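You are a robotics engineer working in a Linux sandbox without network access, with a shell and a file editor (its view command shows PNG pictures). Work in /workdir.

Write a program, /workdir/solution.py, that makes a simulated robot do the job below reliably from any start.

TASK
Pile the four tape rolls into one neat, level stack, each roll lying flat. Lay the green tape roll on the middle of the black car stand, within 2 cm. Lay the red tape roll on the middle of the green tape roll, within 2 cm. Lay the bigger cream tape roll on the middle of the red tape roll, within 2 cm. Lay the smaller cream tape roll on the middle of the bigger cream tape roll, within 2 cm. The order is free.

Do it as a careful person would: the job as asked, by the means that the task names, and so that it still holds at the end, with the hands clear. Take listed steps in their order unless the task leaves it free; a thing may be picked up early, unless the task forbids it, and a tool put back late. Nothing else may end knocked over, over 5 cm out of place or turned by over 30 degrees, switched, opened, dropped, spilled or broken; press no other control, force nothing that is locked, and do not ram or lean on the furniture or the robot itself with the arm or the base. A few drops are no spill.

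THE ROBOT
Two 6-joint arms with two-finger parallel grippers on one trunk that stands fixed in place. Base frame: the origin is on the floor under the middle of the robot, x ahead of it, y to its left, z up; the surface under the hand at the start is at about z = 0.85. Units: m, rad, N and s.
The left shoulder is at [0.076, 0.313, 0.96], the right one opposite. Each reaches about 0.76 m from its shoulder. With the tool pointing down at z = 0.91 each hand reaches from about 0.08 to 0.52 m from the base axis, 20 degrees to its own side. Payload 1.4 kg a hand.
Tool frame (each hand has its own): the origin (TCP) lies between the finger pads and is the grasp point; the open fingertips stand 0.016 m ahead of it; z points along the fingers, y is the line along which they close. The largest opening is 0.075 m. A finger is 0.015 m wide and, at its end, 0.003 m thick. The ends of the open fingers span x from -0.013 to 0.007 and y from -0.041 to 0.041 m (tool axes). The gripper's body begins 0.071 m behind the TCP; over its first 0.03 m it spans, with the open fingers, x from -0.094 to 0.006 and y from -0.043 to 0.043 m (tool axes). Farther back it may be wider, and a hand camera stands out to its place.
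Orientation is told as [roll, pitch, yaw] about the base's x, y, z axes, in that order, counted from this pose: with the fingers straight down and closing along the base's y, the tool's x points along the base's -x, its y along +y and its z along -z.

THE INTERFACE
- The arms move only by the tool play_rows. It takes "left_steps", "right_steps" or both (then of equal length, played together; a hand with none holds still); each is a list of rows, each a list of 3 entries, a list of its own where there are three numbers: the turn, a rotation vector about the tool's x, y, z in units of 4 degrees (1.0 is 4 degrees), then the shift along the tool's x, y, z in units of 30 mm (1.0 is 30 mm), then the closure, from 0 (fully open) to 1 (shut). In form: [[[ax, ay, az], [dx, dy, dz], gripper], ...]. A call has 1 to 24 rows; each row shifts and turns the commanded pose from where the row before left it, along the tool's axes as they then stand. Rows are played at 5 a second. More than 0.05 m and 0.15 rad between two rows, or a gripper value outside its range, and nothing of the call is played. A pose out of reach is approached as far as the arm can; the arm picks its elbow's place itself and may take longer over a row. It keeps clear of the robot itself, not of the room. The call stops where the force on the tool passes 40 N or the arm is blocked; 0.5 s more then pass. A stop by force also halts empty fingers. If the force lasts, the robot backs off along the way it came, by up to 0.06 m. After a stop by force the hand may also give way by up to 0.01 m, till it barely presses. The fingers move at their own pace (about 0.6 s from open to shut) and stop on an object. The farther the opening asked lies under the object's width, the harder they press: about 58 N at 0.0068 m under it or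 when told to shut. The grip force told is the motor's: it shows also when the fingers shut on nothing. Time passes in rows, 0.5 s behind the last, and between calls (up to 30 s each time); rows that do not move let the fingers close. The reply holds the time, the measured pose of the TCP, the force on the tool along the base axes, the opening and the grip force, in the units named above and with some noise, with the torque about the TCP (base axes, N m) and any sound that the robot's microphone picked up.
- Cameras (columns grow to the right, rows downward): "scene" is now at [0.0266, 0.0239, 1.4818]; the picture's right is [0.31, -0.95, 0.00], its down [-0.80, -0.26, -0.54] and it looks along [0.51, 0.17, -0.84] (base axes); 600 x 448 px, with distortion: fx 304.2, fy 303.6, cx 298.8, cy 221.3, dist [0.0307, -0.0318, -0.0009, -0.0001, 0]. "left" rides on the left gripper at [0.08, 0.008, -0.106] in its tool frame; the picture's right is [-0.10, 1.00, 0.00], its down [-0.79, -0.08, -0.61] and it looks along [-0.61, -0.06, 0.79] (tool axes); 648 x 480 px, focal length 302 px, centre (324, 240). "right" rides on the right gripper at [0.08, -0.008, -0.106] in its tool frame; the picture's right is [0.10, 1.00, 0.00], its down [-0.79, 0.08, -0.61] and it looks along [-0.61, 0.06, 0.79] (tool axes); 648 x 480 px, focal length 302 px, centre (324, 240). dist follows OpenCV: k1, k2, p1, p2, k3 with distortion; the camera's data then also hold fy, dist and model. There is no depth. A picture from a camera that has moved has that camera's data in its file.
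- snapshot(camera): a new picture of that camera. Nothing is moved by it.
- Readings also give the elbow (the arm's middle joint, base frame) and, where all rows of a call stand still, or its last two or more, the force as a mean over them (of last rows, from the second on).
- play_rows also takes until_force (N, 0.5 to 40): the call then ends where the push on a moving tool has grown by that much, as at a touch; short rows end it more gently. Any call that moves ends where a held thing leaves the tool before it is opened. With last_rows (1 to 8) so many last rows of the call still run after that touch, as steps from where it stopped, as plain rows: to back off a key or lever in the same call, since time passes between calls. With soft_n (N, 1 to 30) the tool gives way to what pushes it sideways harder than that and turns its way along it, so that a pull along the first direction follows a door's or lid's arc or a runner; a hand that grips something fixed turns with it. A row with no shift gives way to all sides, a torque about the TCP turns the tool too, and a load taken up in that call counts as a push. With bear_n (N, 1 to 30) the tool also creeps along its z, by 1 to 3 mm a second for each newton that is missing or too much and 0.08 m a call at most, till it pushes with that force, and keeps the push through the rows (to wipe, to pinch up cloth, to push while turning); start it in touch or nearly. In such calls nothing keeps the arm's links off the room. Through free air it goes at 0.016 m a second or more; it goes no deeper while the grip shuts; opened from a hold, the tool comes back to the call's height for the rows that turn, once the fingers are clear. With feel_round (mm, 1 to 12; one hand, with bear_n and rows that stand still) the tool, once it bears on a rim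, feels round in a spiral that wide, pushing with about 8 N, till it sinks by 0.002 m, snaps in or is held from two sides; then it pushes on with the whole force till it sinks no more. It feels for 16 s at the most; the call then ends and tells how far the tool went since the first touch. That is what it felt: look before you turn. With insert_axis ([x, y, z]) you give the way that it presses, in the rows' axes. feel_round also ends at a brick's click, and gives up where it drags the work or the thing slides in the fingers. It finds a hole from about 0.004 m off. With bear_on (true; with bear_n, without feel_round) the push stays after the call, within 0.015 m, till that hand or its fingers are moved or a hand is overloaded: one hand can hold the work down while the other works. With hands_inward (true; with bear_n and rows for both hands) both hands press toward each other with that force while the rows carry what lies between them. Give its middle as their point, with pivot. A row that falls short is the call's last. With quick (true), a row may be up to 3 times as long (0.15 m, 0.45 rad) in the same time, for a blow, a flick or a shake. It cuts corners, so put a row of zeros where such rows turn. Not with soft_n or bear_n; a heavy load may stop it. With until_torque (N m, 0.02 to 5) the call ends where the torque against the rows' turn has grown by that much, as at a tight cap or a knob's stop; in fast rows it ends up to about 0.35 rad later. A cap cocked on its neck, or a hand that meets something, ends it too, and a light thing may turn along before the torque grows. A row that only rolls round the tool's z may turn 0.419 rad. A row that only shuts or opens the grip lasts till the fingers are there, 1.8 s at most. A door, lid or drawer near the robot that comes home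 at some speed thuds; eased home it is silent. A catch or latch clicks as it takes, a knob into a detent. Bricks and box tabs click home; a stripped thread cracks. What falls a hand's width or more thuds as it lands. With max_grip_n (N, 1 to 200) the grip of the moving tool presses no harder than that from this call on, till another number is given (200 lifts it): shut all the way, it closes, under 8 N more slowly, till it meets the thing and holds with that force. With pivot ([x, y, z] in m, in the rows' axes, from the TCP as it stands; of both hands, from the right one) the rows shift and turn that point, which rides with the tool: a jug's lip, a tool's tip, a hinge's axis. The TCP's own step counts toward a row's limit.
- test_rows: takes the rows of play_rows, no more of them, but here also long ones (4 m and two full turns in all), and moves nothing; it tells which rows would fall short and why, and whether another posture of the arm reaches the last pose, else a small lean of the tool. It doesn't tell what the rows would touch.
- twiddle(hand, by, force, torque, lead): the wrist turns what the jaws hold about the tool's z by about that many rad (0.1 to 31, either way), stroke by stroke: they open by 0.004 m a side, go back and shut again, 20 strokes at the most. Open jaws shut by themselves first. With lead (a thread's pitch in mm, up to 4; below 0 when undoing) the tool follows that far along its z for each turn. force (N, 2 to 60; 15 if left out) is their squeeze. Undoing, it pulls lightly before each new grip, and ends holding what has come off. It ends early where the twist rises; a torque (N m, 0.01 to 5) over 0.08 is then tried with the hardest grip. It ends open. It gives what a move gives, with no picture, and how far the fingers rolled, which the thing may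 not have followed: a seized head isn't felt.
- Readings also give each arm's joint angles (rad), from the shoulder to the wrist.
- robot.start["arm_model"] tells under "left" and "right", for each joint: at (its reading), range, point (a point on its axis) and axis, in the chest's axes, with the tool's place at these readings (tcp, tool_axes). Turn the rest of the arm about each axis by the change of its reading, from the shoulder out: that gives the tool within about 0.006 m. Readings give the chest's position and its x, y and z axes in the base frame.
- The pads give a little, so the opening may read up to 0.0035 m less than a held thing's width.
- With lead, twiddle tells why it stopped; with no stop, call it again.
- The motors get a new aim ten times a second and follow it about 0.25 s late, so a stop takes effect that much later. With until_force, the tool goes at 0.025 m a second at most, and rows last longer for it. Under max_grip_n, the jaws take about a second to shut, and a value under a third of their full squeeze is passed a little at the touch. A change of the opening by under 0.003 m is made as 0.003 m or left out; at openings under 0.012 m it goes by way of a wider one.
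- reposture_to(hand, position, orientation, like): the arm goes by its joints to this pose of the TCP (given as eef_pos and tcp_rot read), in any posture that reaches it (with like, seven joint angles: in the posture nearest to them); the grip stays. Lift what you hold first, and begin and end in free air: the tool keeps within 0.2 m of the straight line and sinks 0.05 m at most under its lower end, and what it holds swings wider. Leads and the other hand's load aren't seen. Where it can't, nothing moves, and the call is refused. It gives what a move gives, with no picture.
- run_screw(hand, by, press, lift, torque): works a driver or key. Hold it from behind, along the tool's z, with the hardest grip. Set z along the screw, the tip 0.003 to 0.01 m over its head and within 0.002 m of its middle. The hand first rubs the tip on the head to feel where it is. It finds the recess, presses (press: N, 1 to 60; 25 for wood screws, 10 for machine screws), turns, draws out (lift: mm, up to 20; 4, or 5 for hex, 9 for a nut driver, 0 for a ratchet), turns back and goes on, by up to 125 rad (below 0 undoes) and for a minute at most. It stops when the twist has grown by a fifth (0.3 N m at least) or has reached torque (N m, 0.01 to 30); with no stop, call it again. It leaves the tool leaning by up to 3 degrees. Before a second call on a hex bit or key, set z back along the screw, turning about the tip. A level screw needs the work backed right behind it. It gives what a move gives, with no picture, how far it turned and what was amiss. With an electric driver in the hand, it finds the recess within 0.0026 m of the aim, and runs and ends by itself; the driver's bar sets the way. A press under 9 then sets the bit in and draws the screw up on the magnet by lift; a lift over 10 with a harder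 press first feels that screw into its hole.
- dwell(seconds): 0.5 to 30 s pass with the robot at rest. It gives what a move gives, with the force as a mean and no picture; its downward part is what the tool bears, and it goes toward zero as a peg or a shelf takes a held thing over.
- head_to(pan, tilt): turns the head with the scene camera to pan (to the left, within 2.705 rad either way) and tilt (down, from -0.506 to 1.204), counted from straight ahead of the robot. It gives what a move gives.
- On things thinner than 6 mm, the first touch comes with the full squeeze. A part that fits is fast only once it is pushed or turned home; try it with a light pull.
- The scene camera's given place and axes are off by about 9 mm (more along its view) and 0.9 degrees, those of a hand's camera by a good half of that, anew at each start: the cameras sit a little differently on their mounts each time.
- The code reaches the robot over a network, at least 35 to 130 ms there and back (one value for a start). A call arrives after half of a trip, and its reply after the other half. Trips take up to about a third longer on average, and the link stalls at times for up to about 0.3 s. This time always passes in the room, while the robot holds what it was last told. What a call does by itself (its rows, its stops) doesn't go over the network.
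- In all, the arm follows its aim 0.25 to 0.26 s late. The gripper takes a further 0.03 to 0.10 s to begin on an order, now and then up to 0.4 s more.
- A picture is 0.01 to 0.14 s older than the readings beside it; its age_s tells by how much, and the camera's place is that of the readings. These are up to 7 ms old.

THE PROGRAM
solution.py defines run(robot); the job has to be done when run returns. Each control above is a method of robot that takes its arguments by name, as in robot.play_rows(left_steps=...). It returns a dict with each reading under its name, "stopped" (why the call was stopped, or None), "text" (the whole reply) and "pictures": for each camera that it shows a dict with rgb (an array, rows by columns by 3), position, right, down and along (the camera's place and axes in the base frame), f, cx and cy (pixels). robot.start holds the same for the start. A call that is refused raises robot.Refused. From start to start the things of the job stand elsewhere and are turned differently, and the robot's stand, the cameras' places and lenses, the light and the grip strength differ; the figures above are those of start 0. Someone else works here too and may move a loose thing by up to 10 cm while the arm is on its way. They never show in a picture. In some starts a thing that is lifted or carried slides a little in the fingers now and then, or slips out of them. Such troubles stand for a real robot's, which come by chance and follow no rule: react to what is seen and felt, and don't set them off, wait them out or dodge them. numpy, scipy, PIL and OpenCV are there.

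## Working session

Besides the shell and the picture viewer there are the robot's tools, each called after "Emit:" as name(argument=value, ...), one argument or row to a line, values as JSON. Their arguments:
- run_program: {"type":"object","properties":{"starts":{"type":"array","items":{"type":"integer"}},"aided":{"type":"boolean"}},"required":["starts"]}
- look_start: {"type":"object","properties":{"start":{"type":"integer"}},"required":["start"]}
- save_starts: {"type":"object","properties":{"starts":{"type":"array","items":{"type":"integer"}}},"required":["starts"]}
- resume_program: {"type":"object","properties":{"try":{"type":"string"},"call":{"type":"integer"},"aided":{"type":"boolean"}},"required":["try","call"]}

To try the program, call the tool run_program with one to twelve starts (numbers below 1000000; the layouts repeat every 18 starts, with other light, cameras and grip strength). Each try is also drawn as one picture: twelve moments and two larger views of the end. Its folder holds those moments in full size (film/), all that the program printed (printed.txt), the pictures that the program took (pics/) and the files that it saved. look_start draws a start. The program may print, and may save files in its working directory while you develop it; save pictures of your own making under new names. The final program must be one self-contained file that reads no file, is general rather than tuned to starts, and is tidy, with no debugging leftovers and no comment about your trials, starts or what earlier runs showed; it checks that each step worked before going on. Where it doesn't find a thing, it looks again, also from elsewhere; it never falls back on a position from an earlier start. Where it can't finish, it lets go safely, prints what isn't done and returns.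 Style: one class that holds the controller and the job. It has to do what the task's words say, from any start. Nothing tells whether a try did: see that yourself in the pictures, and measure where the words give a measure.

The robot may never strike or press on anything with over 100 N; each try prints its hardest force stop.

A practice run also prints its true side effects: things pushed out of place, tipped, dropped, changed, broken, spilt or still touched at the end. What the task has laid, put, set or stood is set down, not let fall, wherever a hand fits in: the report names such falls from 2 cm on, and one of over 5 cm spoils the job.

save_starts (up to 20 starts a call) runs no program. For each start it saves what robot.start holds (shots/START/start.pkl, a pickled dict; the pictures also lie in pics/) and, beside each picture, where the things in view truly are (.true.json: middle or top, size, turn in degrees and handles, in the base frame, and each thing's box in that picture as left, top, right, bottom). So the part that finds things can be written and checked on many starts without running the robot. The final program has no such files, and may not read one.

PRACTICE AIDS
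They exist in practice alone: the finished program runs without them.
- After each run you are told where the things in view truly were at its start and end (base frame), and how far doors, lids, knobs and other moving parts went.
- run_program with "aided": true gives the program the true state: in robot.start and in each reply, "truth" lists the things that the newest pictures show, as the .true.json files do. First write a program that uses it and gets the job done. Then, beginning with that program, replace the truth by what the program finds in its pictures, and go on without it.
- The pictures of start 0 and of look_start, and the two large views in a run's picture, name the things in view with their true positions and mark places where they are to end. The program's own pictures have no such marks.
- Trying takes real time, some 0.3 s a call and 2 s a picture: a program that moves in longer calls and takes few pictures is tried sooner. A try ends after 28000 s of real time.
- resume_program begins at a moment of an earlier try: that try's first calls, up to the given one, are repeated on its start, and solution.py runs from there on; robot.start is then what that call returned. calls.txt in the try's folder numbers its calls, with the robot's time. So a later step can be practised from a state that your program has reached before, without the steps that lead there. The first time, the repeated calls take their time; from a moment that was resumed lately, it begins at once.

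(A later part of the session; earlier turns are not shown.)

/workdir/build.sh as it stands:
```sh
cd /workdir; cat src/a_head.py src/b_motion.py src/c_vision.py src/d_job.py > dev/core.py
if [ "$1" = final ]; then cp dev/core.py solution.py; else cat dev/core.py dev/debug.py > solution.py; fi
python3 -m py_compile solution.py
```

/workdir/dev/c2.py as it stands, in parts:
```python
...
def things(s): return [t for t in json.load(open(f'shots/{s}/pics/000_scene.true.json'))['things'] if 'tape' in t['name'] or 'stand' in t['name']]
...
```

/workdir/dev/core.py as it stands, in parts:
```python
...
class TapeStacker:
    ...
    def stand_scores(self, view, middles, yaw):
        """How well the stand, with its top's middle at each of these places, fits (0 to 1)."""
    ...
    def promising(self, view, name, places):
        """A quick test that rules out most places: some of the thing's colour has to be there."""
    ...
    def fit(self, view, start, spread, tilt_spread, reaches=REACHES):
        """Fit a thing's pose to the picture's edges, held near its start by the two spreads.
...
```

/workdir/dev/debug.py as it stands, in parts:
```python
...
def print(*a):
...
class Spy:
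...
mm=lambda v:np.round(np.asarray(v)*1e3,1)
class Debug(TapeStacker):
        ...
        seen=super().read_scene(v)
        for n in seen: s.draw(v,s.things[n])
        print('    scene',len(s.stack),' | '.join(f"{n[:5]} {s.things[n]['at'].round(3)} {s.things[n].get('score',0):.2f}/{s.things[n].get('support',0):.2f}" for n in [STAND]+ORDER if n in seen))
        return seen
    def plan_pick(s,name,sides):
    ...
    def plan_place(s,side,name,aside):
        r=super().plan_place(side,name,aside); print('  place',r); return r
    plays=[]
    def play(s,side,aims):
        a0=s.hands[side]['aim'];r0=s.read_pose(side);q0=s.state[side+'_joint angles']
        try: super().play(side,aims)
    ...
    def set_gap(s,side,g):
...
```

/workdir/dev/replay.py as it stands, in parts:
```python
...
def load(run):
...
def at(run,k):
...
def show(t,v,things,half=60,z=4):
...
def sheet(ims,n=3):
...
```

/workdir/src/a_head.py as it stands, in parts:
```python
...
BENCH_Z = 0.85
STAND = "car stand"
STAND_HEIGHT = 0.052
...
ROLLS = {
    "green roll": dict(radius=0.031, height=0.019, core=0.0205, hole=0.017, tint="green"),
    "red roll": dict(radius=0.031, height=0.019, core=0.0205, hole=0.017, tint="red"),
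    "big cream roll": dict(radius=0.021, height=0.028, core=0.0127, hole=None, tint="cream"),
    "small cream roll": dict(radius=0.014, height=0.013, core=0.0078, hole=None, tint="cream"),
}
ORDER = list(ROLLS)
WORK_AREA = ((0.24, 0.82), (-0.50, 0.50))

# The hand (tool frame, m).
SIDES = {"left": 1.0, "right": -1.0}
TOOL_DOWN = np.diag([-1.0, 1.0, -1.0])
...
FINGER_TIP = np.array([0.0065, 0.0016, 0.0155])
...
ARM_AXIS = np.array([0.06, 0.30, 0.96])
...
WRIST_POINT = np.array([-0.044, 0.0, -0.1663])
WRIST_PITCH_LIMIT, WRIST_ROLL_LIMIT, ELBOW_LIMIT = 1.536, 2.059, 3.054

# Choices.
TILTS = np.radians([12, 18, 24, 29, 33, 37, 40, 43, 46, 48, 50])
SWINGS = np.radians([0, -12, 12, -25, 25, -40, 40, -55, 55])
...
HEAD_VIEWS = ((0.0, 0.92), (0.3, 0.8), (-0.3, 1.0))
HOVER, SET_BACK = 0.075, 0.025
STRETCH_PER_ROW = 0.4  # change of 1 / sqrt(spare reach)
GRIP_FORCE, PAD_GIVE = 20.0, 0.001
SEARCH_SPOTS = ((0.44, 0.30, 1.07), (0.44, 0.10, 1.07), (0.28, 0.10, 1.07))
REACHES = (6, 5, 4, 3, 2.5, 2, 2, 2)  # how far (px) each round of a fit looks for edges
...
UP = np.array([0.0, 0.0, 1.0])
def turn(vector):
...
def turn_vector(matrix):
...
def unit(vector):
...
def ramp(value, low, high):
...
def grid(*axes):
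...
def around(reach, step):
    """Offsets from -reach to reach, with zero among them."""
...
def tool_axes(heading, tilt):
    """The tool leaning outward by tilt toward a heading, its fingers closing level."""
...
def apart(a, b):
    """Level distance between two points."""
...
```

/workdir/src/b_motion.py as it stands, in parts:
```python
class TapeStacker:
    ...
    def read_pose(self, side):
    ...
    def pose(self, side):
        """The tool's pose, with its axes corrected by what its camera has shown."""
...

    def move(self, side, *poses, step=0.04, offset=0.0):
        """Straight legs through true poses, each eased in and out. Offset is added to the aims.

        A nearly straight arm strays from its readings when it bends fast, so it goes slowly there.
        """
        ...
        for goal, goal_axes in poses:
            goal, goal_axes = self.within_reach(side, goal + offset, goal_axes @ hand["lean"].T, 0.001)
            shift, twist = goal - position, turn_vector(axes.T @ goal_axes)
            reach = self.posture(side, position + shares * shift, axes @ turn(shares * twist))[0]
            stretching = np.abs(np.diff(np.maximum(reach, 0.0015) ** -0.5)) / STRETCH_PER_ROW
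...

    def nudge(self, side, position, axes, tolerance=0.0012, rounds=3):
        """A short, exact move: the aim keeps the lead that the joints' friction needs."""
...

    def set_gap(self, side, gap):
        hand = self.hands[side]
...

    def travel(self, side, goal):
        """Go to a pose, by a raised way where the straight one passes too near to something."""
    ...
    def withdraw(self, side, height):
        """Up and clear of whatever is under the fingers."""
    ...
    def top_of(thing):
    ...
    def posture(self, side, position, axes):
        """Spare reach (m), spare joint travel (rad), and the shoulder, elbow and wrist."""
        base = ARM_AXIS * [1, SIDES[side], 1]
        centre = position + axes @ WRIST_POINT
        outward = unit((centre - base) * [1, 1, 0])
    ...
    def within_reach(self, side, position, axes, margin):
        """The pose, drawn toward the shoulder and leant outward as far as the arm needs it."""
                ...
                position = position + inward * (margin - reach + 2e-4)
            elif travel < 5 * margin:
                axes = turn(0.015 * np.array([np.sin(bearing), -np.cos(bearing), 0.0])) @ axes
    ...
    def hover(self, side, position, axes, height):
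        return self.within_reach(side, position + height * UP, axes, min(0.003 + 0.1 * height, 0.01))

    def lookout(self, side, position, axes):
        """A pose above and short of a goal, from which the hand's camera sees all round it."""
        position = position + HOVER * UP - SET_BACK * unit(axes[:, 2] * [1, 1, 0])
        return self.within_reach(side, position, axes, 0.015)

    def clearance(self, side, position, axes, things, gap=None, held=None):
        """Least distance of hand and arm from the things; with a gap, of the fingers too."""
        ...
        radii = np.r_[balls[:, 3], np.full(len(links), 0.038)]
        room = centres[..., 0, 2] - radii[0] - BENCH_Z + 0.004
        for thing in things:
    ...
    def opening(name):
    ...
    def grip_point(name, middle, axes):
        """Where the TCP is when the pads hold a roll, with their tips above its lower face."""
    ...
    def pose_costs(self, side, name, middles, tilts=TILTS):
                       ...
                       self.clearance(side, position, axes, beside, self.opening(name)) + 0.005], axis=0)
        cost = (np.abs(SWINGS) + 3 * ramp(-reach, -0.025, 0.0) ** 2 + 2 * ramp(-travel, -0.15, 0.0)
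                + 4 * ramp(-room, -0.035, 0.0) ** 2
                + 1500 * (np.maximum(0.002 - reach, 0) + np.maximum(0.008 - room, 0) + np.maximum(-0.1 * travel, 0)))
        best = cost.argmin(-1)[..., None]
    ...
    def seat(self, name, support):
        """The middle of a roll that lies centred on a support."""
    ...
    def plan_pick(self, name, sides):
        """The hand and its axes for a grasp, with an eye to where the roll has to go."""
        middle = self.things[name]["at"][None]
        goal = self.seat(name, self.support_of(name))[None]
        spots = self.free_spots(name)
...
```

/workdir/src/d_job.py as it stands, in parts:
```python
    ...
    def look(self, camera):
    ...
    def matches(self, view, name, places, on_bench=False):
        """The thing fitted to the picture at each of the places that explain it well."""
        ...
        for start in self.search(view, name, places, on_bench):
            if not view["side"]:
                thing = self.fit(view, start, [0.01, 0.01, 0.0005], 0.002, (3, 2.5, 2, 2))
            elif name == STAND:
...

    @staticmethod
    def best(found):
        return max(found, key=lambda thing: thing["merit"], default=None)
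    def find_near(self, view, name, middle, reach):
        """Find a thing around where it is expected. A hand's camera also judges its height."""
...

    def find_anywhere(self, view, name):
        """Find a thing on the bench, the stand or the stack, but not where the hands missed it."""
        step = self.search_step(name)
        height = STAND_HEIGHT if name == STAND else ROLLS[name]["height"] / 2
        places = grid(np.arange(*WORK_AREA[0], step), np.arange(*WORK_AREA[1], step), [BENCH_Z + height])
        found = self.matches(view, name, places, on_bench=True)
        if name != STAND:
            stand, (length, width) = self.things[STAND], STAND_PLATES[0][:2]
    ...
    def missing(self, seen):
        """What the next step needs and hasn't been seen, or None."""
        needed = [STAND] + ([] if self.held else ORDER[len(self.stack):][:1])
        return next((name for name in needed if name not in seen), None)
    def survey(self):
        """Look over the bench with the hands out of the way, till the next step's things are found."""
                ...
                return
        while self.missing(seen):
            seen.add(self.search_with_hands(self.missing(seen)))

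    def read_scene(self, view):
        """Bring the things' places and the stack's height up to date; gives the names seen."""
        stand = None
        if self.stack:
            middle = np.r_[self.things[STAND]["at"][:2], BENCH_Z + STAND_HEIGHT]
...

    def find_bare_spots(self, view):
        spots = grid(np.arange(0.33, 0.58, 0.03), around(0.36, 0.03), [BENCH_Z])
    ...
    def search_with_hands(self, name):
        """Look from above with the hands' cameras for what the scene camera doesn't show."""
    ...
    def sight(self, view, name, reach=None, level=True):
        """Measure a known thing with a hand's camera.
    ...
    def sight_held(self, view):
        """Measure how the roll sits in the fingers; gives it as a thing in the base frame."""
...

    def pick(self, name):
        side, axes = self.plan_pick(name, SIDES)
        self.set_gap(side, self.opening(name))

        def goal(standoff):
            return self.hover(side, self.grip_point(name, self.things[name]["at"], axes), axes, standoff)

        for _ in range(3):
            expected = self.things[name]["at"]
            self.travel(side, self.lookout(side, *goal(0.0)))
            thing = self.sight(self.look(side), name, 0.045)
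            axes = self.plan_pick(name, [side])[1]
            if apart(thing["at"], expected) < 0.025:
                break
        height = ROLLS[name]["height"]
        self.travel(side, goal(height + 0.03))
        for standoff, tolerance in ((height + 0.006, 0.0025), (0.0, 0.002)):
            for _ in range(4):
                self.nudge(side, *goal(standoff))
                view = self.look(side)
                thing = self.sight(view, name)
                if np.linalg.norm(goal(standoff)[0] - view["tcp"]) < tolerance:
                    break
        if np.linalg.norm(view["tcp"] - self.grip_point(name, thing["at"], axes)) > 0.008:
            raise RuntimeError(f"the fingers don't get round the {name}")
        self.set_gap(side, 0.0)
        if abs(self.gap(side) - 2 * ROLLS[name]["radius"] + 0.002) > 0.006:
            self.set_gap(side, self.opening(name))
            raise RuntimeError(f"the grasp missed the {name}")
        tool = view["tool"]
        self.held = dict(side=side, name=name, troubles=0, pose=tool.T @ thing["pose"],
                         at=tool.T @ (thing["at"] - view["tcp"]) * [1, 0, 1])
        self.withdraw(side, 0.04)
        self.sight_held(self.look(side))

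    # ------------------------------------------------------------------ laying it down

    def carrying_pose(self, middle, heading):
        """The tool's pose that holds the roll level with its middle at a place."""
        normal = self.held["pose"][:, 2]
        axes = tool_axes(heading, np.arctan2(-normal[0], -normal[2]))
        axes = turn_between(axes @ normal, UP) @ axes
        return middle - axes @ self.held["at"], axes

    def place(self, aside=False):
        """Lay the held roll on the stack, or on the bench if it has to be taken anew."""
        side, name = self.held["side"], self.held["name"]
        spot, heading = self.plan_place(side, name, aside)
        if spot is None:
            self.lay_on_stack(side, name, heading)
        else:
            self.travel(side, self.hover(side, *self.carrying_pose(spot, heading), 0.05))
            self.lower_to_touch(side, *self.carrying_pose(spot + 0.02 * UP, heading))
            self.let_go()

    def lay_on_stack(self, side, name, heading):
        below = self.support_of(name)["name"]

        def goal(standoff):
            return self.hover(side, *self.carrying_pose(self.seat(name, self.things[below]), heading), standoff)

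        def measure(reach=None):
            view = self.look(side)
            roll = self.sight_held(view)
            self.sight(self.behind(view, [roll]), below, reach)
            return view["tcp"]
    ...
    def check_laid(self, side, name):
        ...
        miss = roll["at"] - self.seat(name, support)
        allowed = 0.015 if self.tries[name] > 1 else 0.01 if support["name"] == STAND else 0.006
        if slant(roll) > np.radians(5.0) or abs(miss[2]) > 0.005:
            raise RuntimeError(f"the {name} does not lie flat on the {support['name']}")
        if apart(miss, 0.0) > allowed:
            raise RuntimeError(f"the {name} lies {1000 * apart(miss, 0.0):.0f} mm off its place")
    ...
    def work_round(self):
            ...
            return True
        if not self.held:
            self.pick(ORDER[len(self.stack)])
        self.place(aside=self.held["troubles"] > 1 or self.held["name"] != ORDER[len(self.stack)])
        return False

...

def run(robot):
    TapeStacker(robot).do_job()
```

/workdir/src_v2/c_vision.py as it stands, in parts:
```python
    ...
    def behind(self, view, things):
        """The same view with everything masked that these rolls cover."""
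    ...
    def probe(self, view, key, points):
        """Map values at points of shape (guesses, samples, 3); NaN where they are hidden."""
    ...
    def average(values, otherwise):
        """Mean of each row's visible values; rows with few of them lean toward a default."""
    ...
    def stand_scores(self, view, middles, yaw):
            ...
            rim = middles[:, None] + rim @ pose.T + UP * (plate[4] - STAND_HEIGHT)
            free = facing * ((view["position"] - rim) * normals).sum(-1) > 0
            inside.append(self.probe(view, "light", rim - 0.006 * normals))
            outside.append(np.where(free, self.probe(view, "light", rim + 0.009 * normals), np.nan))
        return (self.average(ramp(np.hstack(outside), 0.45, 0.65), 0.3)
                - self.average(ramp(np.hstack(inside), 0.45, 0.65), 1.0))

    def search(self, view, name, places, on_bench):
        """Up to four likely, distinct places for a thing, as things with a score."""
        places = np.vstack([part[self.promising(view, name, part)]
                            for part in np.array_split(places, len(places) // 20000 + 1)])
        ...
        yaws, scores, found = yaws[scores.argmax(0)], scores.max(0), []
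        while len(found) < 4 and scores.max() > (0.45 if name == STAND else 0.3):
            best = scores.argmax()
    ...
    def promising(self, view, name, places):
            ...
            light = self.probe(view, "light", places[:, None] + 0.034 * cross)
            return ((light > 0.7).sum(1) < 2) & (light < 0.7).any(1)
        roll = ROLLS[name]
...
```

```bash
cd /workdir && python3 - <<'EOF'
p='src/c_vision.py'; s=open(p).read()
old=s[s.index("        return (self.average(ramp(np.hstack(outside), 0.45, 0.65), 0.3)"):s.index("    def search(self, view, name, places, on_bench)")]
new='''        inside, outside = np.hstack(inside), np.hstack(outside)
        bench = np.maximum(self.average(outside, 0.7), 0.7)[:, None]
        plate = self.average(np.where(inside < 0.8 * bench, inside, np.nan), 0.3)[:, None]
        return (self.average(ramp(outside / bench, 0.6, 0.8), 0.3)
                - self.average(ramp(inside / bench, 0.6, 0.8), 1.0)
                - self.average(np.where(inside < 0.8 * bench, np.abs(inside - plate), np.nan), 0.1))

'''
s=s.replace(old,new)
s=s.replace("return ((light > 0.7).sum(1) < 2) & (light < 0.7).any(1)","return ((light > 0.75).sum(1) < 3) & (light < 0.75).any(1)")
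open(p,'w').write(s)
EOF
sh build.sh; cat > dev/t5.py <<'EOF'
# stand / roll detection in all logged scene pictures: true merit against best false merit
exec(open('dev/replay.py').read())
def truth_of(l):
    T=[t for t in l['truth'] if 'tape' in t['name'] or t['name']=='car stand']
    if len(T)!=5: return None
    out={}
    for t in T:
        n={'c':STAND,'m':ORDER[2],'l':ORDER[3]}.get(t['name'][0]) or (ORDER[0] if ORDER[0] not in out else ORDER[1])
        out[n]=np.array(t['centre'])+(UP*0.026 if n==STAND else 0)
    return out
def scenes(runs,maxk=60):
    for d in sorted(sum((glob.glob(f'runs/{r}_start*') for r in runs),[]),key=lambda s:int(s.split('start')[1])):
        L,_=load(d[5:])
        for l in L[:maxk]:
            if l['cam']=='scene' and l['truth'] and truth_of(l): yield d[5:],l['k'],truth_of(l)
if __name__=='__main__':
    cur=None;line=''
    for run,k,tr in scenes(['005','006','011']):
        t,v,l=at(run,k)
        places=grid(np.arange(*WORK_AREA[0],0.007),np.arange(*WORK_AREA[1],0.007),[BENCH_Z+STAND_HEIGHT])
        f=t.matches(v,STAND,places,True)
        good=[x for x in f if apart(x['at'],tr[STAND])<0.03];bad=[x for x in f if apart(x['at'],tr[STAND])>=0.03]
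        g=t.best(good);b=t.best(bad)
        if run!=cur: print(line);line=run[4:]+':';cur=run
        line+=' '+(f"{g['score']*100:.0f}/{g['support']*100:.0f}" if g else 'NONE#%d'%k)+(f"(x{b['at'][0]:.2f} {b['score']*100:.0f}/{b['support']*100:.0f})" if b else '')
    print(line)
EOF
time python3 dev/t5.py
```

```text
start0: 96/100 94/100(x0.76 53/59) 88/82(x0.76 53/59) 78/85(x0.76 53/61) 75/85(x0.76 54/61)
start1: 94/100 91/97 86/91 86/90 90/88
start2: 94/100 97/100 95/100 85/86 84/82 92/88
start3: 96/100 93/94 94/94 87/93 80/93
start4: 95/99 93/94 85/93 76/91
start5: 87/95(x0.78 46/56) 82/84 80/77 76/79 80/86
start6: 62/90 67/88 62/92 NONE#28 52/77 46/79 NONE#58 52/79
start7: 94/100 89/90 84/87 83/88 90/93
start8: 73/100 74/100 68/92 60/92 58/91
start9: 95/100 93/96 87/94 83/93 79/93
start10: 96/100 94/100 93/90 85/86 88/91 89/90
start11: 94/100 92/100 78/86 76/77 76/77
start12: 96/95 91/95 93/95 82/84 80/84 81/82
start13: 81/92 81/92 77/85 75/87 NONE#49
start14: 94/72 89/72 84/69(x0.49 57/60) 87/72 88/72 86/71 87/71 87/72 88/79 85/70
start15: 96/100 93/94 86/94 NONE#45 76/88
start16: 91/100 96/100 93/98 82/94 84/92
start17: 77/100 79/100 76/100 69/85 60/86
real	1m11.253s
user	1m10.740s
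sys	0m0.532s
```

```bash
cd /workdir && cat > /tmp/a.py <<'EOF'
__name__='x'
exec(open('dev/t5.py').read())
ims=[]
for run,k in (('011_start6',28),('011_start6',58),('006_start13',49),('011_start15',45),('011_start6',1),('006_start14',1)):
    t,v,l=at(run,k);tr=truth_of(l)
    places=grid(np.arange(*WORK_AREA[0],0.007),np.arange(*WORK_AREA[1],0.007),[BENCH_Z+STAND_HEIGHT])
    S=t.search(v,STAND,places,True)
    print(run,k,tr[STAND],[(s['at'][:2].round(3),round(s['score'],2)) for s in S])
    near=tr[STAND]+grid(around(.021,.007),around(.021,.007),[0])
    print('  prom',t.promising(v,STAND,near).sum(), 'best',max(t.stand_scores(v,near,y).max() for y in np.arange(18)*np.pi/18))
    F=[t.fit(v, s, [0.01, 0.01, 0.0005], 0.002, (3, 2.5, 2, 2)) for s in S[:1]]
    print('  ',[(f['support'],f['shown']) for f in F])
    ims.append(show(t,v,F+S[:1] or [dict(name=STAND,at=tr[STAND],pose=np.eye(3))],55,4))
sheet(ims)
EOF
python3 /tmp/a.py
```

```text
011_start6 28 [ 0.338 -0.126  0.902] [(array([ 0.338, -0.115]), np.float64(0.53)), (array([ 0.73 , -0.311]), np.float64(0.47)), (array([ 0.702, -0.346]), np.float64(0.47)), (array([ 0.73 , -0.353]), np.float64(0.46))]
  prom 49 best 0.5833981070215976
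   [(np.float64(0.5384615384615384), np.float64(1.0))]
011_start6 58 [ 0.338 -0.126  0.902] [(array([ 0.723, -0.311]), np.float64(0.49))]
  prom 47 best 0.4345164115321082
   [(np.float64(0.25675675675675674), np.float64(1.0))]
006_start13 49 [ 0.334 -0.048  0.902] [(array([ 0.331, -0.052]), np.float64(0.64)), (array([ 0.709, -0.311]), np.float64(0.53)), (array([ 0.723, -0.269]), np.float64(0.49))]
  prom 48 best 0.7489570516798334
   [(np.float64(0.4230769230769231), np.float64(1.0))]
011_start15 45 [ 0.412 -0.06   0.902] [(array([ 0.408, -0.066]), np.float64(0.78)), (array([ 0.387, -0.073]), np.float64(0.55)), (array([ 0.702, -0.353]), np.float64(0.5)), (array([ 0.723, -0.325]), np.float64(0.47))]
  prom 46 best 0.762082690859848
   [(np.float64(0.47761194029850745), np.float64(1.0))]
011_start6 1 [ 0.338 -0.126  0.902] [(array([ 0.324, -0.115]), np.float64(0.62)), (array([ 0.716, -0.304]), np.float64(0.46))]
  prom 49 best 0.663033502618279
   [(np.float64(0.9038461538461539), np.float64(1.0))]
006_start14 1 [ 0.479 -0.048  0.902] [(array([ 0.471, -0.045]), np.float64(0.94)), (array([ 0.457, -0.066]), np.float64(0.58)), (array([ 0.45 , -0.038]), np.float64(0.52)), (array([ 0.485, -0.066]), np.float64(0.47))]
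  prom 49 best 0.9415618430418136
   [(np.float64(0.7164179104477612), np.float64(1.0))]
```

View /tmp/h.png

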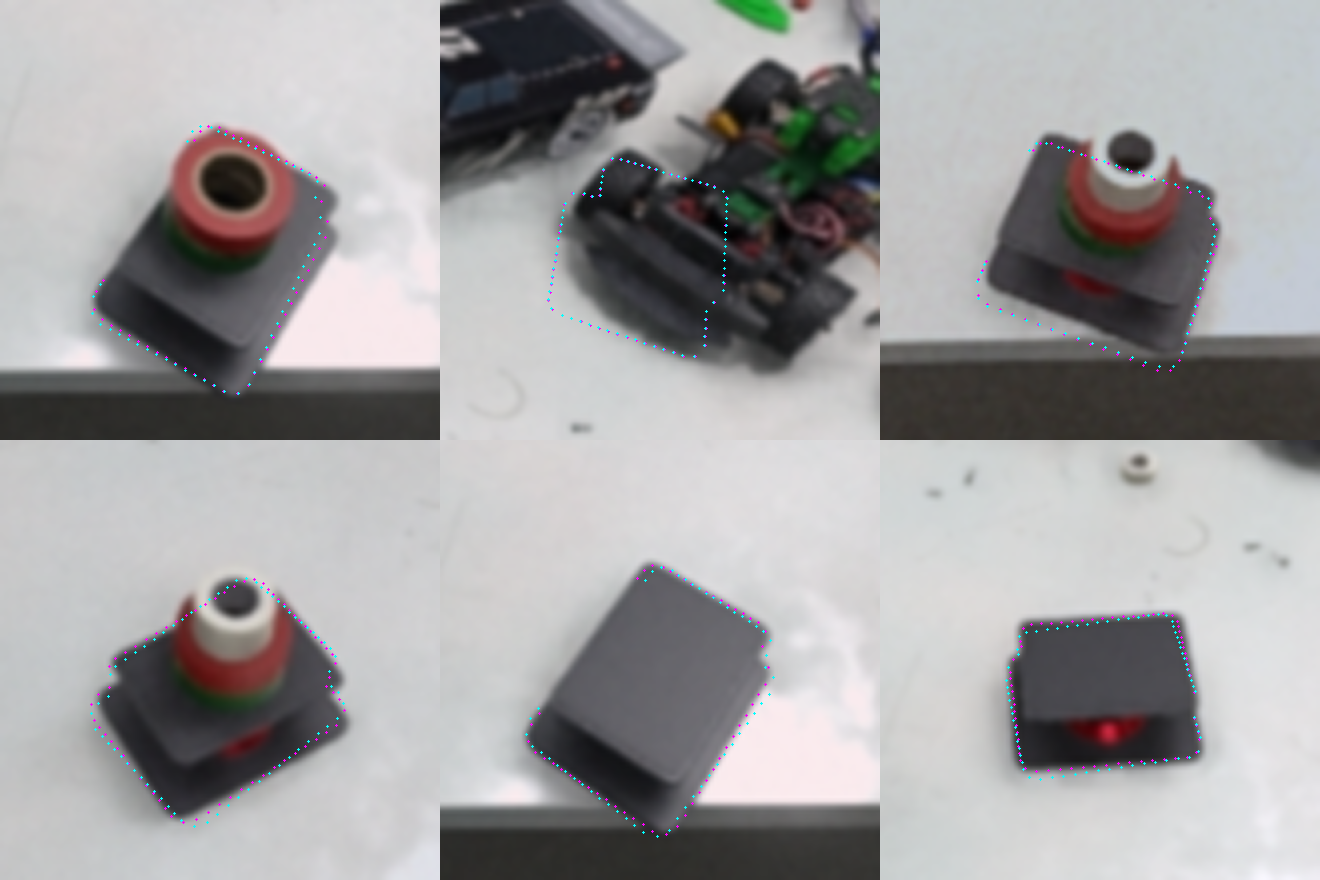

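```bash
cd /workdir && python3 - <<'EOF'
p='src/c_vision.py'; s=open(p).read()
old=s[s.index("            free = facing * ((view"):s.index("        inside, outside = np.hstack(inside)")]
new='''            free = facing * ((view["position"] - rim) * normals).sum(-1) > 0
            shown = True
            if self.stack:
                offset = (rim - middles[:, None]) * [1, 1, 0]
                away = unit((middles - view["position"]) * [1, 1, 0])[:, None]
                shown = (offset * away).sum(-1) < 0.7 * np.linalg.norm(offset, axis=-1)
            inside.append(np.where(shown, self.probe(view, "light", rim - 0.006 * normals), np.nan))
            outside.append(np.where(shown & free, self.probe(view, "light", rim + 0.009 * normals), np.nan))
'''
s=s.replace(old,new)
open(p,'w').write(s)

p='src/d_job.py'; s=open(p).read()
old=s[s.index("            if not view[\"side\"]:\n                thing = self.fit"):s.index("    @staticmethod\n    def best(found)")]
new='''            if view["side"] and name == STAND:
                thing = self.fit(view, start, 0.012, 0.04, (16, 13, 10, 8) + REACHES)
            elif view["side"]:
                thing = self.fit(view, start, 0.012, 0.05)
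            elif name == STAND:
                thing = self.fit(self.behind(view, self.stacked_on(start)), start, [0.01, 0.01, 0.001], 0.002)
            else:
                thing = self.fit(view, start, [0.01, 0.01, 0.0005], 0.002, (3, 2.5, 2, 2))
            if thing["support"] > 0.55 and thing["shown"] > 0.2:
                found.append(dict(thing, merit=thing["score"] + thing["support"], rough=not view["side"]))
        return found

    def stacked_on(self, stand):
        return [dict(name=name, at=stand["at"] + offset, pose=np.eye(3), rough=True)
                for name, offset in zip(ORDER, self.stack)]

'''
s=s.replace(old,new)
open(p,'w').write(s)
EOF
sh build.sh; python3 dev/t5.py
```

```text
start0: 96/100(x0.75 57/61) 95/100(x0.76 52/57) 95/100(x0.76 55/66) 95/100(x0.77 52/66) 95/100(x0.76 52/61)
start1: 94/100 92/100(x0.79 63/56) 91/100(x0.80 67/56) 92/100(x0.79 64/61) 92/100(x0.80 64/56)
start2: 94/100 97/100 96/100 94/100 95/100 95/100
start3: 96/100(x0.71 49/64) 95/100 95/100(x0.70 54/71) 95/100 96/100(x0.80 60/67)
start4: 95/99 95/100 94/100 94/100
start5: 87/100(x0.78 46/65) 84/96(x0.78 57/58) 87/89 88/96 87/89(x0.77 64/58)
start6: 62/92 67/92 NONE#18 NONE#28(x0.73 52/60) NONE#43(x0.79 51/58) NONE#57(x0.73 54/59) NONE#58 52/77
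start7: 94/100 94/100 94/96 92/100 92/100
start8: 73/100 66/100 66/100(x0.80 57/62) 67/100 67/100
start9: 95/100 94/100 94/100(x0.72 61/63) 94/100(x0.71 58/60) 95/100
start10: 96/100 94/100 94/100 92/98 92/98 91/98
start11: 94/100(x0.47 52/62) 89/100(x0.76 61/64) 87/100(x0.76 61/62) 88/100(x0.77 63/62) 88/100(x0.77 62/62)
start12: 96/95 92/94(x0.79 56/60) 94/95 94/100 95/100 94/93(x0.79 61/62)
start13: 81/94 81/96 78/93(x0.80 63/61) 78/93(x0.80 62/60) 67/90(x0.78 58/63)
start14: 94/76 94/78 95/79(x0.77 51/59) 94/79(x0.49 50/63) 94/68(x0.46 57/64) 96/79(x0.49 56/55) 95/77(x0.49 56/55) 95/79(x0.49 56/55) 95/68 92/78
start15: 96/100 95/100 94/100 94/100(x0.72 56/56) 94/100
start16: 91/100 92/100(x0.78 60/68) 91/98(x0.78 57/60) 90/98(x0.78 58/67) 90/98(x0.72 56/67)
start17: 77/100 79/100 76/98 76/100(x0.77 50/74) 77/100
```

```bash
cd /workdir && python3 - <<'EOF'
p='src/c_vision.py'; s=open(p).read()
old=s[s.index("        inside, outside = np.hstack(inside)"):s.index("    def search(self, view, name, places, on_bench)")]
new='''        inside, outside = np.hstack(inside), np.hstack(outside)
        bench = self.average(np.where(outside > 0.6, outside, np.nan), 0.8)[:, None]
        return (self.average(ramp(outside / bench, 0.55, 0.8), 0.3)
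                - self.average(ramp(inside / bench, 0.6, 0.85), 1.0))

'''
s=s.replace(old,new)
s=s.replace("scores.max() > (0.45 if name == STAND else 0.3)","scores.max() > (0.4 if name == STAND else 0.3)")
open(p,'w').write(s)
EOF
sed -i 's/np.arange(\*WORK_AREA\[0\],0.007)/np.arange(0.24,0.66,0.007)/' dev/t5.py
sh build.sh; python3 dev/t5.py
```

```text
start0: 100/100 100/100 100/100 100/100 100/100
start1: 100/100 100/100 99/100 100/100 100/100
start2: 100/100 100/100 100/100 100/100 100/100 100/100
start3: 100/100 100/100 100/100 100/100 100/100
start4: 100/99 100/100 100/100 100/100
start5: 93/100 89/96 93/89 94/96 92/89
start6: 77/92 79/92 70/92 70/84 69/90 69/90 65/90 72/77
start7: 99/100 100/100 100/96 99/100 100/100
start8: 85/100 79/100 80/100 80/100 79/100
start9: 100/100 100/100 100/100 100/100 100/100
start10: 100/100 100/100 100/100 99/98 99/98 99/98
start11: 100/100(x0.47 60/62) 95/100 95/100 95/100 95/100
start12: 99/95(x0.63 55/60) 99/95 99/95 100/100 100/100 100/93
start13: 85/94 84/96 81/93 82/93 80/90(x0.66 64/65)
start14: 99/76 99/82 100/79(x0.49 71/70) 99/79(x0.49 69/63) 100/68(x0.46 65/64) 100/79 99/77 99/79(x0.49 68/59) 100/68 97/78
start15: 100/100 100/100 100/98 100/100 100/100
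start16: 98/100 95/100 95/98 95/98 95/98
start17: 82/100 81/100 77/98 77/100 77/100
```

```bash
cd /workdir && cat > /tmp/a.py <<'EOF'
exec(open('dev/replay.py').read())
for d in sorted(glob.glob('runs/00[56]_start*')+glob.glob('runs/011_start*'),key=lambda s:int(s.split('start')[1])):
    L=pickle.load(open(d+'/log.pkl','rb'));out=[]
    for z,a,b in zip(L,L[1:],L[2:]):
        if a['held'] and b['held']:
            side=a['held']['side'];R=Rotation.from_euler('xyz',a['state'][side+'_tcp_rot']).as_matrix()@TOOL_DOWN
            dp=R@(b['held']['at']-a['held']['at'])*1e3;h=unit(R[:,2]*[1,1,0])
            if np.linalg.norm(dp)>2.5: out.append(f"#{a['k']}{a['held']['name'][0]}{'' if z['held'] else '(first)'} out {dp@h:.1f} up {dp[2]:.1f}")
    print(d[5:],out)
EOF
python3 /tmp/a.py; grep -h "!!" runs/0{05,06,11}_start*/out.txt | cut -d' ' -f6- | cut -c1-100 | sort | uniq -c | sort -rn | head
```

```text
005_start0 ['#37b(first) out 1.7 up -3.7']
011_start1 ['#42b(first) out 0.9 up -2.8']
011_start2 ['#24r(first) out 0.3 up 2.7', '#38b(first) out 1.8 up 4.3']
005_start3 []
005_start4 ['#40b(first) out -2.4 up 1.5']
011_start5 ['#24r(first) out -1.5 up 4.8']
011_start6 ['#37b(first) out -0.9 up -2.4', '#49s(first) out -7.5 up -0.5']
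011_start7 ['#21r(first) out -0.9 up 2.6', '#36r(first) out -0.1 up -3.0']
005_start8 ['#19r out -5.4 up 1.0']
011_start9 ['#37b(first) out -0.3 up -4.3']
011_start10 ['#8g(first) out -0.3 up 3.8', '#31b(first) out 0.7 up 2.9']
011_start11 ['#7g(first) out -1.0 up -3.5']
006_start12 ['#39b(first) out 1.7 up 4.3']
006_start13 []
006_start14 ['#41b(first) out 1.0 up 3.9']
011_start15 []
011_start16 ['#34b(first) out 2.5 up 3.7']
006_start17 ['#10g(first) out -1.0 up 3.2', '#25r out -2.6 up 0.8', '#39b(first) out -4.5 up 1.9', '#40b out 4.0 up -4.0', '#53s(first) out -0.2 up 3.1']
```

```bash
cd /workdir && python3 - <<'EOF'
def sub(s,a,b,new):
    i=s.index(a); j=s.index(b,i); return s[:i]+new+s[j:]
def rep(s,a,b):
    assert a in s,a
    return s.replace(a,b)
p='src/a_head.py'; s=open(p).read()
s=rep(s,"WRIST_PITCH_LIMIT, WRIST_ROLL_LIMIT, ELBOW_LIMIT = 1.536, 2.059, 3.054\n",
"WRIST_PITCH_LIMIT, WRIST_ROLL_LIMIT, ELBOW_LIMIT = 1.536, 2.059, 3.054\nJOINT_SLACK = np.array([2.0, 9.0, 8.0, 5.0, 1.5, 1.0]) * 1e-3  # how far (rad) each joint trails its aim\nLEAST_REACH = 0.004  # spare reach that every aim keeps\n")
s=rep(s,"TILTS = np.radians([12, 18, 24, 29, 33, 37, 40, 43, 46, 48, 50])","TILTS = np.radians([12, 18, 24, 29, 33, 37, 40, 43, 46, 48, 50, 52])")
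s=rep(s,"HOVER, SET_BACK = 0.075, 0.025\n","HOVER, SET_BACK = 0.075, 0.025\nDRAG_TILT, DRAG_ROLL, DRAG_WAY = np.radians(59), np.radians(45), 0.04\n")
s=rep(s,"WORK_AREA = ((0.24, 0.82), (-0.50, 0.50))","WORK_AREA = ((0.24, 0.82), (-0.50, 0.50))\nFARTHEST_STAND = 0.68")
open(p,'w').write(s)

p='src/b_motion.py'; s=open(p).read()
s=rep(s,'''    def move(self, side, *poses, step=0.04, offset=0.0):
        """Straight legs through true poses, each eased in and out. Offset is added to the aims.
''','''    def move(self, side, *poses, step=0.04):
        """Straight legs through true poses, each eased in and out.
''')
s=rep(s,'''self.within_reach(side, goal + offset, goal_axes @ hand["lean"].T, 0.001)''','''self.within_reach(side, goal, goal_axes, LEAST_REACH)
            goal_axes = goal_axes @ hand["lean"].T''')
s=rep(s,'''            reach = self.posture(side, position + shares * shift, axes @ turn(shares * twist))[0]''',
'''            reach = self.posture(side, position + shares * shift, axes @ turn(shares * twist) @ hand["lean"])[0]''')
s=sub(s,"    def nudge(self, side","    def set_gap",'''    def nudge(self, side, position, axes, tolerance=0.0015, rounds=3):
        """A short, exact move: the aim of each joint that has to turn leads by its slack."""
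        hand = self.hands[side]
        for _ in range(rounds):
            now, now_axes = self.read_pose(side)
            rates = self.joint_rates(side)
            wanted, lead = (np.linalg.solve(rates, np.r_[p - now, turn_vector(a @ now_axes.T)])
                            for p, a in ((position, axes @ hand["lean"].T), hand["aim"]))
            way = np.sign(wanted) * (np.abs(wanted) > 0.2 * JOINT_SLACK)
            extra = rates @ (way * np.clip(way * lead, JOINT_SLACK, 3 * JOINT_SLACK))
            self.move(side, (position + extra[:3], turn(extra[3:]) @ axes), step=0.008)
            if np.linalg.norm(self.read_pose(side)[0] - position) < tolerance:
                return

    def joint_rates(self, side):
        """How the tool shifts and turns with each of the six joints, one column a joint."""
        position, axes = self.read_pose(side)
        shoulder, elbow, wrist = self.posture(side, *self.pose(side))[2]
        base, centre = ARM_AXIS * [1, SIDES[side], 1], position + axes @ WRIST_POINT
        normal = unit(np.cross(UP, shoulder - base))
        joints = ((base, UP), (shoulder, normal), (elbow, normal), (wrist, normal),
                  (centre, unit(np.cross(normal, centre - wrist))), (centre, axes[:, 2]))
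        return np.array([np.r_[np.cross(axis, position - point), axis] for point, axis in joints]).T

''')
s=rep(s,'''        """Spare reach (m), spare joint travel (rad), and the shoulder, elbow and wrist."""
        base = ARM_AXIS * [1, SIDES[side], 1]
''','''        """Spare reach (m), spare joint travel (rad), and the shoulder, elbow and wrist."""
        base, axes = ARM_AXIS * [1, SIDES[side], 1], axes @ self.hands[side]["lean"].T
''')
s=rep(s,"            elif travel < 5 * margin:","            elif travel < 5 * (margin - LEAST_REACH) + 0.005:")
s=rep(s,"min(0.003 + 0.1 * height, 0.01))","min(LEAST_REACH + 0.1 * max(height, 0.0), 0.012))")
s=rep(s,"return self.within_reach(side, position, axes, 0.015)","return self.within_reach(side, position, axes, 0.018)")
s=rep(s,"room = centres[..., 0, 2] - radii[0] - BENCH_Z + 0.004","room = centres[..., 0, 2] - radii[0] - BENCH_Z + 0.007")
s=rep(s,"3 * ramp(-reach, -0.025, 0.0) ** 2","5 * ramp(-reach, -0.035, 0.0) ** 2")
s=rep(s,"np.maximum(0.002 - reach, 0)","np.maximum(0.006 - reach, 0)")
s=rep(s,'''        middle = self.things[name]["at"][None]
''','''        middle = self.things[name]["at"][None].copy()
        if middle[0, 2] < BENCH_Z + STAND_HEIGHT - 0.01:
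            middle[0, 2] = BENCH_Z + ROLLS[name]["height"] / 2
''')
open(p,'w').write(s)

p='src/d_job.py'; s=open(p).read()
s=rep(s,'''        found = self.matches(view, name, places, on_bench=True)
''','''        found = self.matches(view, name, places[(places[:, 0] < FARTHEST_STAND) | (name != STAND)], on_bench=True)
''')
s=rep(s,'''        needed = [STAND] + ([] if self.held else ORDER[len(self.stack):][:1])''',
'''        height = len(self.stack)
        needed = [STAND] + ORDER[max(height - 1, 0):height + (not self.held)]''')
s=rep(s,'''        while self.missing(seen):
            seen.add(self.search_with_hands(self.missing(seen)))
''','''        if self.stack and self.missing(seen) == ORDER[len(self.stack) - 1]:
            self.unstack()
            seen.update(ORDER[:len(self.stack)])
        while self.missing(seen):
            seen.add(self.search_with_hands(self.missing(seen)))
            seen.update(ORDER[:len(self.stack)])

    def unstack(self):
        self.stack.pop()
        print(f"The {ORDER[len(self.stack)]} is no longer seen in its place.")
''')
s=sub(s,"        stand = None\n        if self.stack:","    def find_bare_spots",'''        stand = self.find_anywhere(view, STAND)
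        if not stand:
            return set()
        self.things.update({thing["name"]: thing for thing in [stand] + self.stacked_on(stand)})
        seen = {STAND}
        while self.stack:
            top = self.things[ORDER[len(self.stack) - 1]]
            if self.in_place(view, top):
                seen.update(ORDER[:len(self.stack)])
                break
            if not self.find_anywhere(view, top["name"], len(self.stack) - 1):
                break
            self.unstack()
        for name in ORDER[len(self.stack):]:
            thing = None if self.held and name == self.held["name"] else self.find_anywhere(view, name)
            if thing:
                self.things[name] = thing
                seen.add(name)
        return seen

    def in_place(self, view, top):
        """Whether the stack's top roll is seen where it was laid, or the next one lies on it."""
        thing = self.find_near(view, top["name"], top["at"], 0.012)
        if thing:
            return apart(thing["at"], top["at"]) < 0.013
        return not self.held and any(self.find_near(view, name, self.seat(name, top), 0.024)
                                     for name in ORDER[len(self.stack):][:1])

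''')
s=rep(s,'''    def find_anywhere(self, view, name):
        """Find a thing on the bench, the stand or the stack, but not where the hands missed it."""
''','''    def find_anywhere(self, view, name, layers=None):
        """Find a thing on the bench, the stand or the stack, but not where the hands missed it."""
        layers = len(self.stack) if layers is None else layers
''')
s=rep(s,'''            if self.stack:
                top = self.things[ORDER[len(self.stack) - 1]]
                places.append''','''            if layers:
                top = self.things[ORDER[layers - 1]]
                places.append''')
s=rep(s,'''        allowed = 0.015 if self.tries[name] > 1 else 0.01 if support["name"] == STAND else 0.006
''','')
s=rep(s,"if apart(miss, 0.0) > allowed:","if apart(miss, 0.0) > (0.01 if self.tries[name] == 1 else 0.015):")
s=sub(s,"    def pick(self, name):","        self.set_gap(side, 0.0)\n        if abs(self.gap",'''    def pick(self, name):
        """Take a roll; gives False where it lay too far and was only drawn nearer."""
        side, axes = self.plan_pick(name, SIDES)
        self.set_gap(side, self.opening(name))

        def goal(standoff):
            return self.hover(side, self.grip_point(name, self.things[name]["at"], axes), axes, standoff)

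        def too_far():
            position = self.grip_point(name, self.things[name]["at"], axes)
            return self.posture(side, position, axes)[0] < LEAST_REACH + 0.001

        for _ in range(3):
            expected = self.things[name]["at"]
            self.travel(side, self.lookout(side, *goal(0.0)))
            thing = self.sight(self.look(side), name, 0.045)
            axes = self.plan_pick(name, [side])[1]
            if apart(thing["at"], expected) < 0.025:
                break
        height = ROLLS[name]["height"]
        if not too_far():
            self.travel(side, goal(height + 0.03))
        for standoff, tolerance in ((height + 0.006, 0.003), (0.0, 0.0025)):
            for _ in range(4):
                if too_far() and standoff:
                    axes = self.plan_pick(name, [side])[1]
                if too_far():
                    self.drag_nearer(side, name)
                    return False
                self.nudge(side, *goal(standoff))
                view = self.look(side)
                thing = self.sight(view, name)
                if np.linalg.norm(goal(standoff)[0] - view["tcp"]) < tolerance:
                    break
        if np.linalg.norm(view["tcp"] - self.grip_point(name, thing["at"], axes)) > 0.008:
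            raise RuntimeError(f"the fingers don't get round the {name}")
''')
s=rep(s,'''        self.sight_held(self.look(side))

''','''        self.sight_held(self.look(side))
        return True

    def drag_nearer(self, side, name):
        """Slide a roll toward the arm under the shut fingertips, which reach farther than a grasp."""
        if self.pose(side)[0][2] < self.top_of(self.things[name]) + 0.04:
            self.withdraw(side, 0.045)
        self.set_gap(side, 0.0)
        bearing = self.bearing(side, self.things[name]["at"])
        others = [thing for other, thing in self.things.items() if other != name]

        def goal(axes, standoff):
            corner = min((axes @ (FINGER_TIP * [1, sign, 1]) for sign in (-1, 1)), key=lambda point: point[2])
            face = np.r_[self.things[name]["at"][:2], self.top_of(self.things[name])]
            return self.hover(side, face - corner, axes, standoff)

        axes = max((tool_axes(bearing, DRAG_TILT) @ turn(UP * sign * DRAG_ROLL) for sign in (-1, 1)),
                   key=lambda axes: min(self.clearance(side, *goal(axes, 0.02), others), 0.05))
        self.travel(side, self.lookout(side, *goal(axes, -0.015)))
        self.sight(self.look(side), name, 0.03)
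        self.move(side, goal(axes, 0.03), step=0.02)
        for standoff in (0.018, 0.008, 0.008):
            self.nudge(side, *goal(axes, standoff))
            self.sight(self.look(side), name)
        position, axes = goal(axes, -0.005)
        inward = -np.array([np.cos(bearing), np.sin(bearing), 0.0])
        self.nudge(side, position, axes, rounds=1)
        for share in (0.25, 0.5, 0.75, 1.0):
            self.nudge(side, position + share * DRAG_WAY * inward, axes, rounds=1)
        self.withdraw(side, 0.05)

''')
s=rep(s,'''        if not self.held:
            self.pick(ORDER[len(self.stack)])
        self.place(aside=self.held["troubles"] > 1 or self.held["name"] != ORDER[len(self.stack)])
''','''        if self.held or self.pick(ORDER[len(self.stack)]):
            self.place(aside=self.held["troubles"] > 1 or self.held["name"] != ORDER[len(self.stack)])
''')
open(p,'w').write(s)

p='dev/debug.py'; s=open(p).read()
s=rep(s,"    plays=[]\n",'''    def nudge(s,side,position,axes,**kw):
        n=s.robot.n; super().nudge(side,position,axes,**kw); e=s.read_pose(side)[0]-position
        print(f"    nudge {s.robot.n-n} err {mm(e)} spare {s.posture(side,*s.pose(side))[0]*1e3:.0f} F {s.state[side+'_force']}")
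    def drag_nearer(s,side,name):
        print('  !! drag',side,name); super().drag_nearer(side,name)
    plays=[]
''')
s=rep(s,"def run(robot):\n","MAX_ROUNDS=11\ndef run(robot):\n")
open(p,'w').write(s)
EOF
sh build.sh; cat > dev/exp3.py <<'EOF'
def run(robot):
    d=Debug(Spy(robot))
    try:
        d.survey(); name=ORDER[3]
        side,axes=d.plan_pick(name,SIDES)
        d.travel(side,d.lookout(side,d.grip_point(name,d.things[name]['at'],axes),axes))
        d.sight(d.look(side),name,0.045)
        nudge=d.nudge
        def spy(*a,**k):
            nudge(*a,**k)
            if k.get('rounds')==1: d.look(side); print([t['centre'] for t in d.robot.truth if 'lining' in t['name']])
        d.nudge=spy
        d.drag_nearer(side,name)
        d.look(side); d.survey()
    except Exception: print(traceback.format_exc()); raise
    finally: pickle.dump(d.log,open('log.pkl','wb')); pickle.dump(d.plays,open('plays.pkl','wb'))
EOF
cat dev/core.py dev/debug.py dev/exp3.py > solution.py
```

```text
(no output)
```

Emit:
run_program(
  starts=[14,15],
  aided=true,
)

```text
start 14: the program crashed; ended at 16 s after 8 calls; force stops 0; side effects: none; picture: runs/012_start14/film.png
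truly, at the start (base frame, m): insulating tape middle [0.476, 0.16, 0.859], turned 9.0 degrees; car stand middle [0.479, -0.048, 0.876], turned 93.0 degrees; insulating tape middle [0.59, 0.207, 0.859], turned -16.0 degrees; masking tape roll middle [0.669, 0.219, 0.864], turned 148.0 degrees; lining tape roll middle [0.709, -0.086, 0.856], turned -17.0 degrees; front left wheel middle [0.737, -0.302, 0.88], turned to -0.0 degrees (shut 0.0, open 360.0); steering knuckle middle [0.742, -0.297, 0.881], turned to 0.0 degrees (shut 0.0, open 16.0); suspension arm middle [0.764, -0.278, 0.874], turned to -0.0 degrees (shut 0.0, open 7.0); servo lead middle [0.771, -0.363, 0.861], turned to -0.0 degrees (shut 0.0, open 50.0); suspension arm middle [0.805, -0.229, 0.874], turned to -0.0 degrees (shut 0.0, open 7.0); steering knuckle middle [0.818, -0.203, 0.881], turned to 0.0 degrees (shut 0.0, open 16.0); front right wheel middle [0.823, -0.198, 0.88], turned to 0.0 degrees (shut 0.0, open 360.0)
truly, at the end (base frame, m): insulating tape middle [0.476, 0.16, 0.859], turned 9.0 degrees; car stand middle [0.479, -0.048, 0.876], turned 93.0 degrees; insulating tape middle [0.59, 0.207, 0.859], turned -16.0 degrees; masking tape roll middle [0.669, 0.219, 0.864], turned 148.0 degrees; lining tape roll middle [0.709, -0.086, 0.856], turned -17.0 degrees; used cable tie middle [0.691, 0.392, 0.852], turned 30.0 degrees; used cable tie middle [0.661, 0.402, 0.852], turned -20.0 degrees; used cable tie middle [0.631, 0.414, 0.852], turned -70.0 degrees; spare shock absorber middle [0.713, 0.441, 0.856], turned -23.0 degrees; spare shock absorber middle [0.654, 0.488, 0.856], turned -78.0 degrees; pickup wheel middle [0.793, -0.044, 0.878], turned to -0.0 degrees (shut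 0.0, open 360.0); pickup wheel middle [0.885, 0.025, 0.878], turned to -0.0 degrees (shut 0.0, open 360.0); spare wheel middle [0.695, 0.55, 0.863], turned 30.0 degrees; measuring cup middle [0.98, 0.25, 0.878], turned -90.0 degrees; steel parts dish middle [0.94, 0.41, 0.871], turned -90.0 degrees; water bottle middle [1.01, 0.325, 0.919], turned -75.0 degrees
truly, parts that move: front left wheel turns from 0 (shut) to 360 (open) degrees: -0 at the start, -0 to -0 on the way, -0 at the end; steering knuckle turns from 0 (shut) to 16 (open) degrees: 0 at the start, 0 to 0 on the way, 0 at the end; suspension arm turns from 0 (shut) to 7 (open) degrees: -0 at the start, -0 to -0 on the way, -0 at the end; servo lead turns from 0 (shut) to 50 (open) degrees: -0 at the start, -0 to -0 on the way, -0 at the end; suspension arm turns from 0 (shut) to 7 (open) degrees: -0 at the start, -0 to -0 on the way, -0 at the end; steering knuckle turns from 0 (shut) to 16 (open) degrees: 0 at the start, 0 to 0 on the way, 0 at the end; front right wheel turns from 0 (shut) to 360 (open) degrees: 0 at the start, 0 to 0 on the way, 0 at the end; pickup wheel turns from 0 (shut) to 360 (open) degrees: -0 at the start, -0 to -0 on the way, -0 at the end
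Traceback (most recent call last):
  File "solution.py", line 1312, in run
    d.sight(d.look(side),name,0.045)
    ~~~~~~~^^^^^^^^^^^^^^^^^^^^^^^^^
  File "solution.py", line 1271, in sight
    k=s.things[name]['at']; t=super().sight(v,name,reach,**kw); s.draw(v,t)
                              ~~~~~~~~~~~~~^^^^^^^^^^^^^^^^^^^
  File "solution.py", line 976, in sight
    raise RuntimeError(f"the {name} is not where it was")
RuntimeError: the small cream roll is not where it was

start 15: the program ran to its end; ended at 52 s after 37 calls; force stops 0; side effects: none; picture: runs/012_start15/film.png
truly, at the start (base frame, m): insulating tape middle [0.363, 0.072, 0.859], turned -155.0 degrees; car stand middle [0.412, -0.06, 0.876], turned -61.0 degrees; insulating tape middle [0.546, 0.194, 0.859], turned 142.0 degrees; masking tape roll middle [0.658, 0.044, 0.864], turned 62.0 degrees; lining tape roll middle [0.693, -0.134, 0.856], turned -12.0 degrees; M3 by 10 screw middle [0.563, -0.285, 0.852], turned 40.0 degrees; M3 by 8 screw middle [0.576, -0.268, 0.852], turned -70.0 degrees; front left wheel middle [0.687, -0.402, 0.88], turned to -0.0 degrees (shut 0.0, open 360.0); steering knuckle middle [0.692, -0.397, 0.881], turned to 0.0 degrees (shut 0.0, open 16.0); suspension arm middle [0.714, -0.378, 0.874], turned to -0.0 degrees (shut 0.0, open 7.0); suspension arm middle [0.755, -0.329, 0.874], turned to -0.0 degrees (shut 0.0, open 7.0); M3 by 12 screw middle [0.655, -0.051, 0.852], turned -15.0 degrees; M3 by 8 screw middle [0.636, -0.022, 0.852], turned 70.0 degrees; steering knuckle middle [0.768, -0.303, 0.881], turned to 0.0 degrees (shut 0.0, open 16.0); front right wheel middle [0.773, -0.298, 0.88], turned to 0.0 degrees (shut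 0.0, open 360.0); pickup wheel middle [0.743, -0.144, 0.878], turned to -0.0 degrees (shut 0.0, open 360.0)
truly, at the end (base frame, m): insulating tape middle [0.363, 0.072, 0.859], turned -155.0 degrees; car stand middle [0.412, -0.06, 0.876], turned -61.0 degrees; insulating tape middle [0.546, 0.194, 0.859], turned 142.0 degrees; masking tape roll middle [0.658, 0.044, 0.864], turned 62.0 degrees; lining tape roll middle [0.663, -0.142, 0.856], turned -12.0 degrees; spare wheel middle [0.565, 0.485, 0.863], turned -50.0 degrees; spare wheel middle [0.55, 0.575, 0.863], turned -90.0 degrees; spare shock absorber middle [0.604, 0.388, 0.856], turned -78.0 degrees; spare wheel middle [0.645, 0.45, 0.863], turned 30.0 degrees; spare wheel middle [0.638, 0.555, 0.863], turned -10.0 degrees; spare shock absorber middle [0.663, 0.341, 0.856], turned -23.0 degrees; front left wheel middle [0.687, -0.402, 0.88], turned to -0.0 degrees (shut 0.0, open 360.0); steering knuckle middle [0.692, -0.397, 0.881], turned to 0.0 degrees (shut 0.0, open 16.0)
truly, parts that move: front left wheel turns from 0 (shut) to 360 (open) degrees: -0 at the start, -0 to -0 on the way, -0 at the end; steering knuckle turns from 0 (shut) to 16 (open) degrees: 0 at the start, 0 to 0 on the way, 0 at the end; suspension arm turns from 0 (shut) to 7 (open) degrees: -0 at the start, -0 to -0 on the way, -0 at the end; suspension arm turns from 0 (shut) to 7 (open) degrees: -0 at the start, -0 to -0 on the way, -0 at the end; steering knuckle turns from 0 (shut) to 16 (open) degrees: 0 at the start, 0 to 0 on the way, 0 at the end; front right wheel turns from 0 (shut) to 360 (open) degrees: 0 at the start, 0 to 0 on the way, 0 at the end; pickup wheel turns from 0 (shut) to 360 (open) degrees: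 -0 at the start, -0 to -0 on the way, -0 at the end; steering knuckle turns from 0 (shut) to 16 (open) degrees: 0 at the start, 0 to 0 on the way, 0 at the end
```

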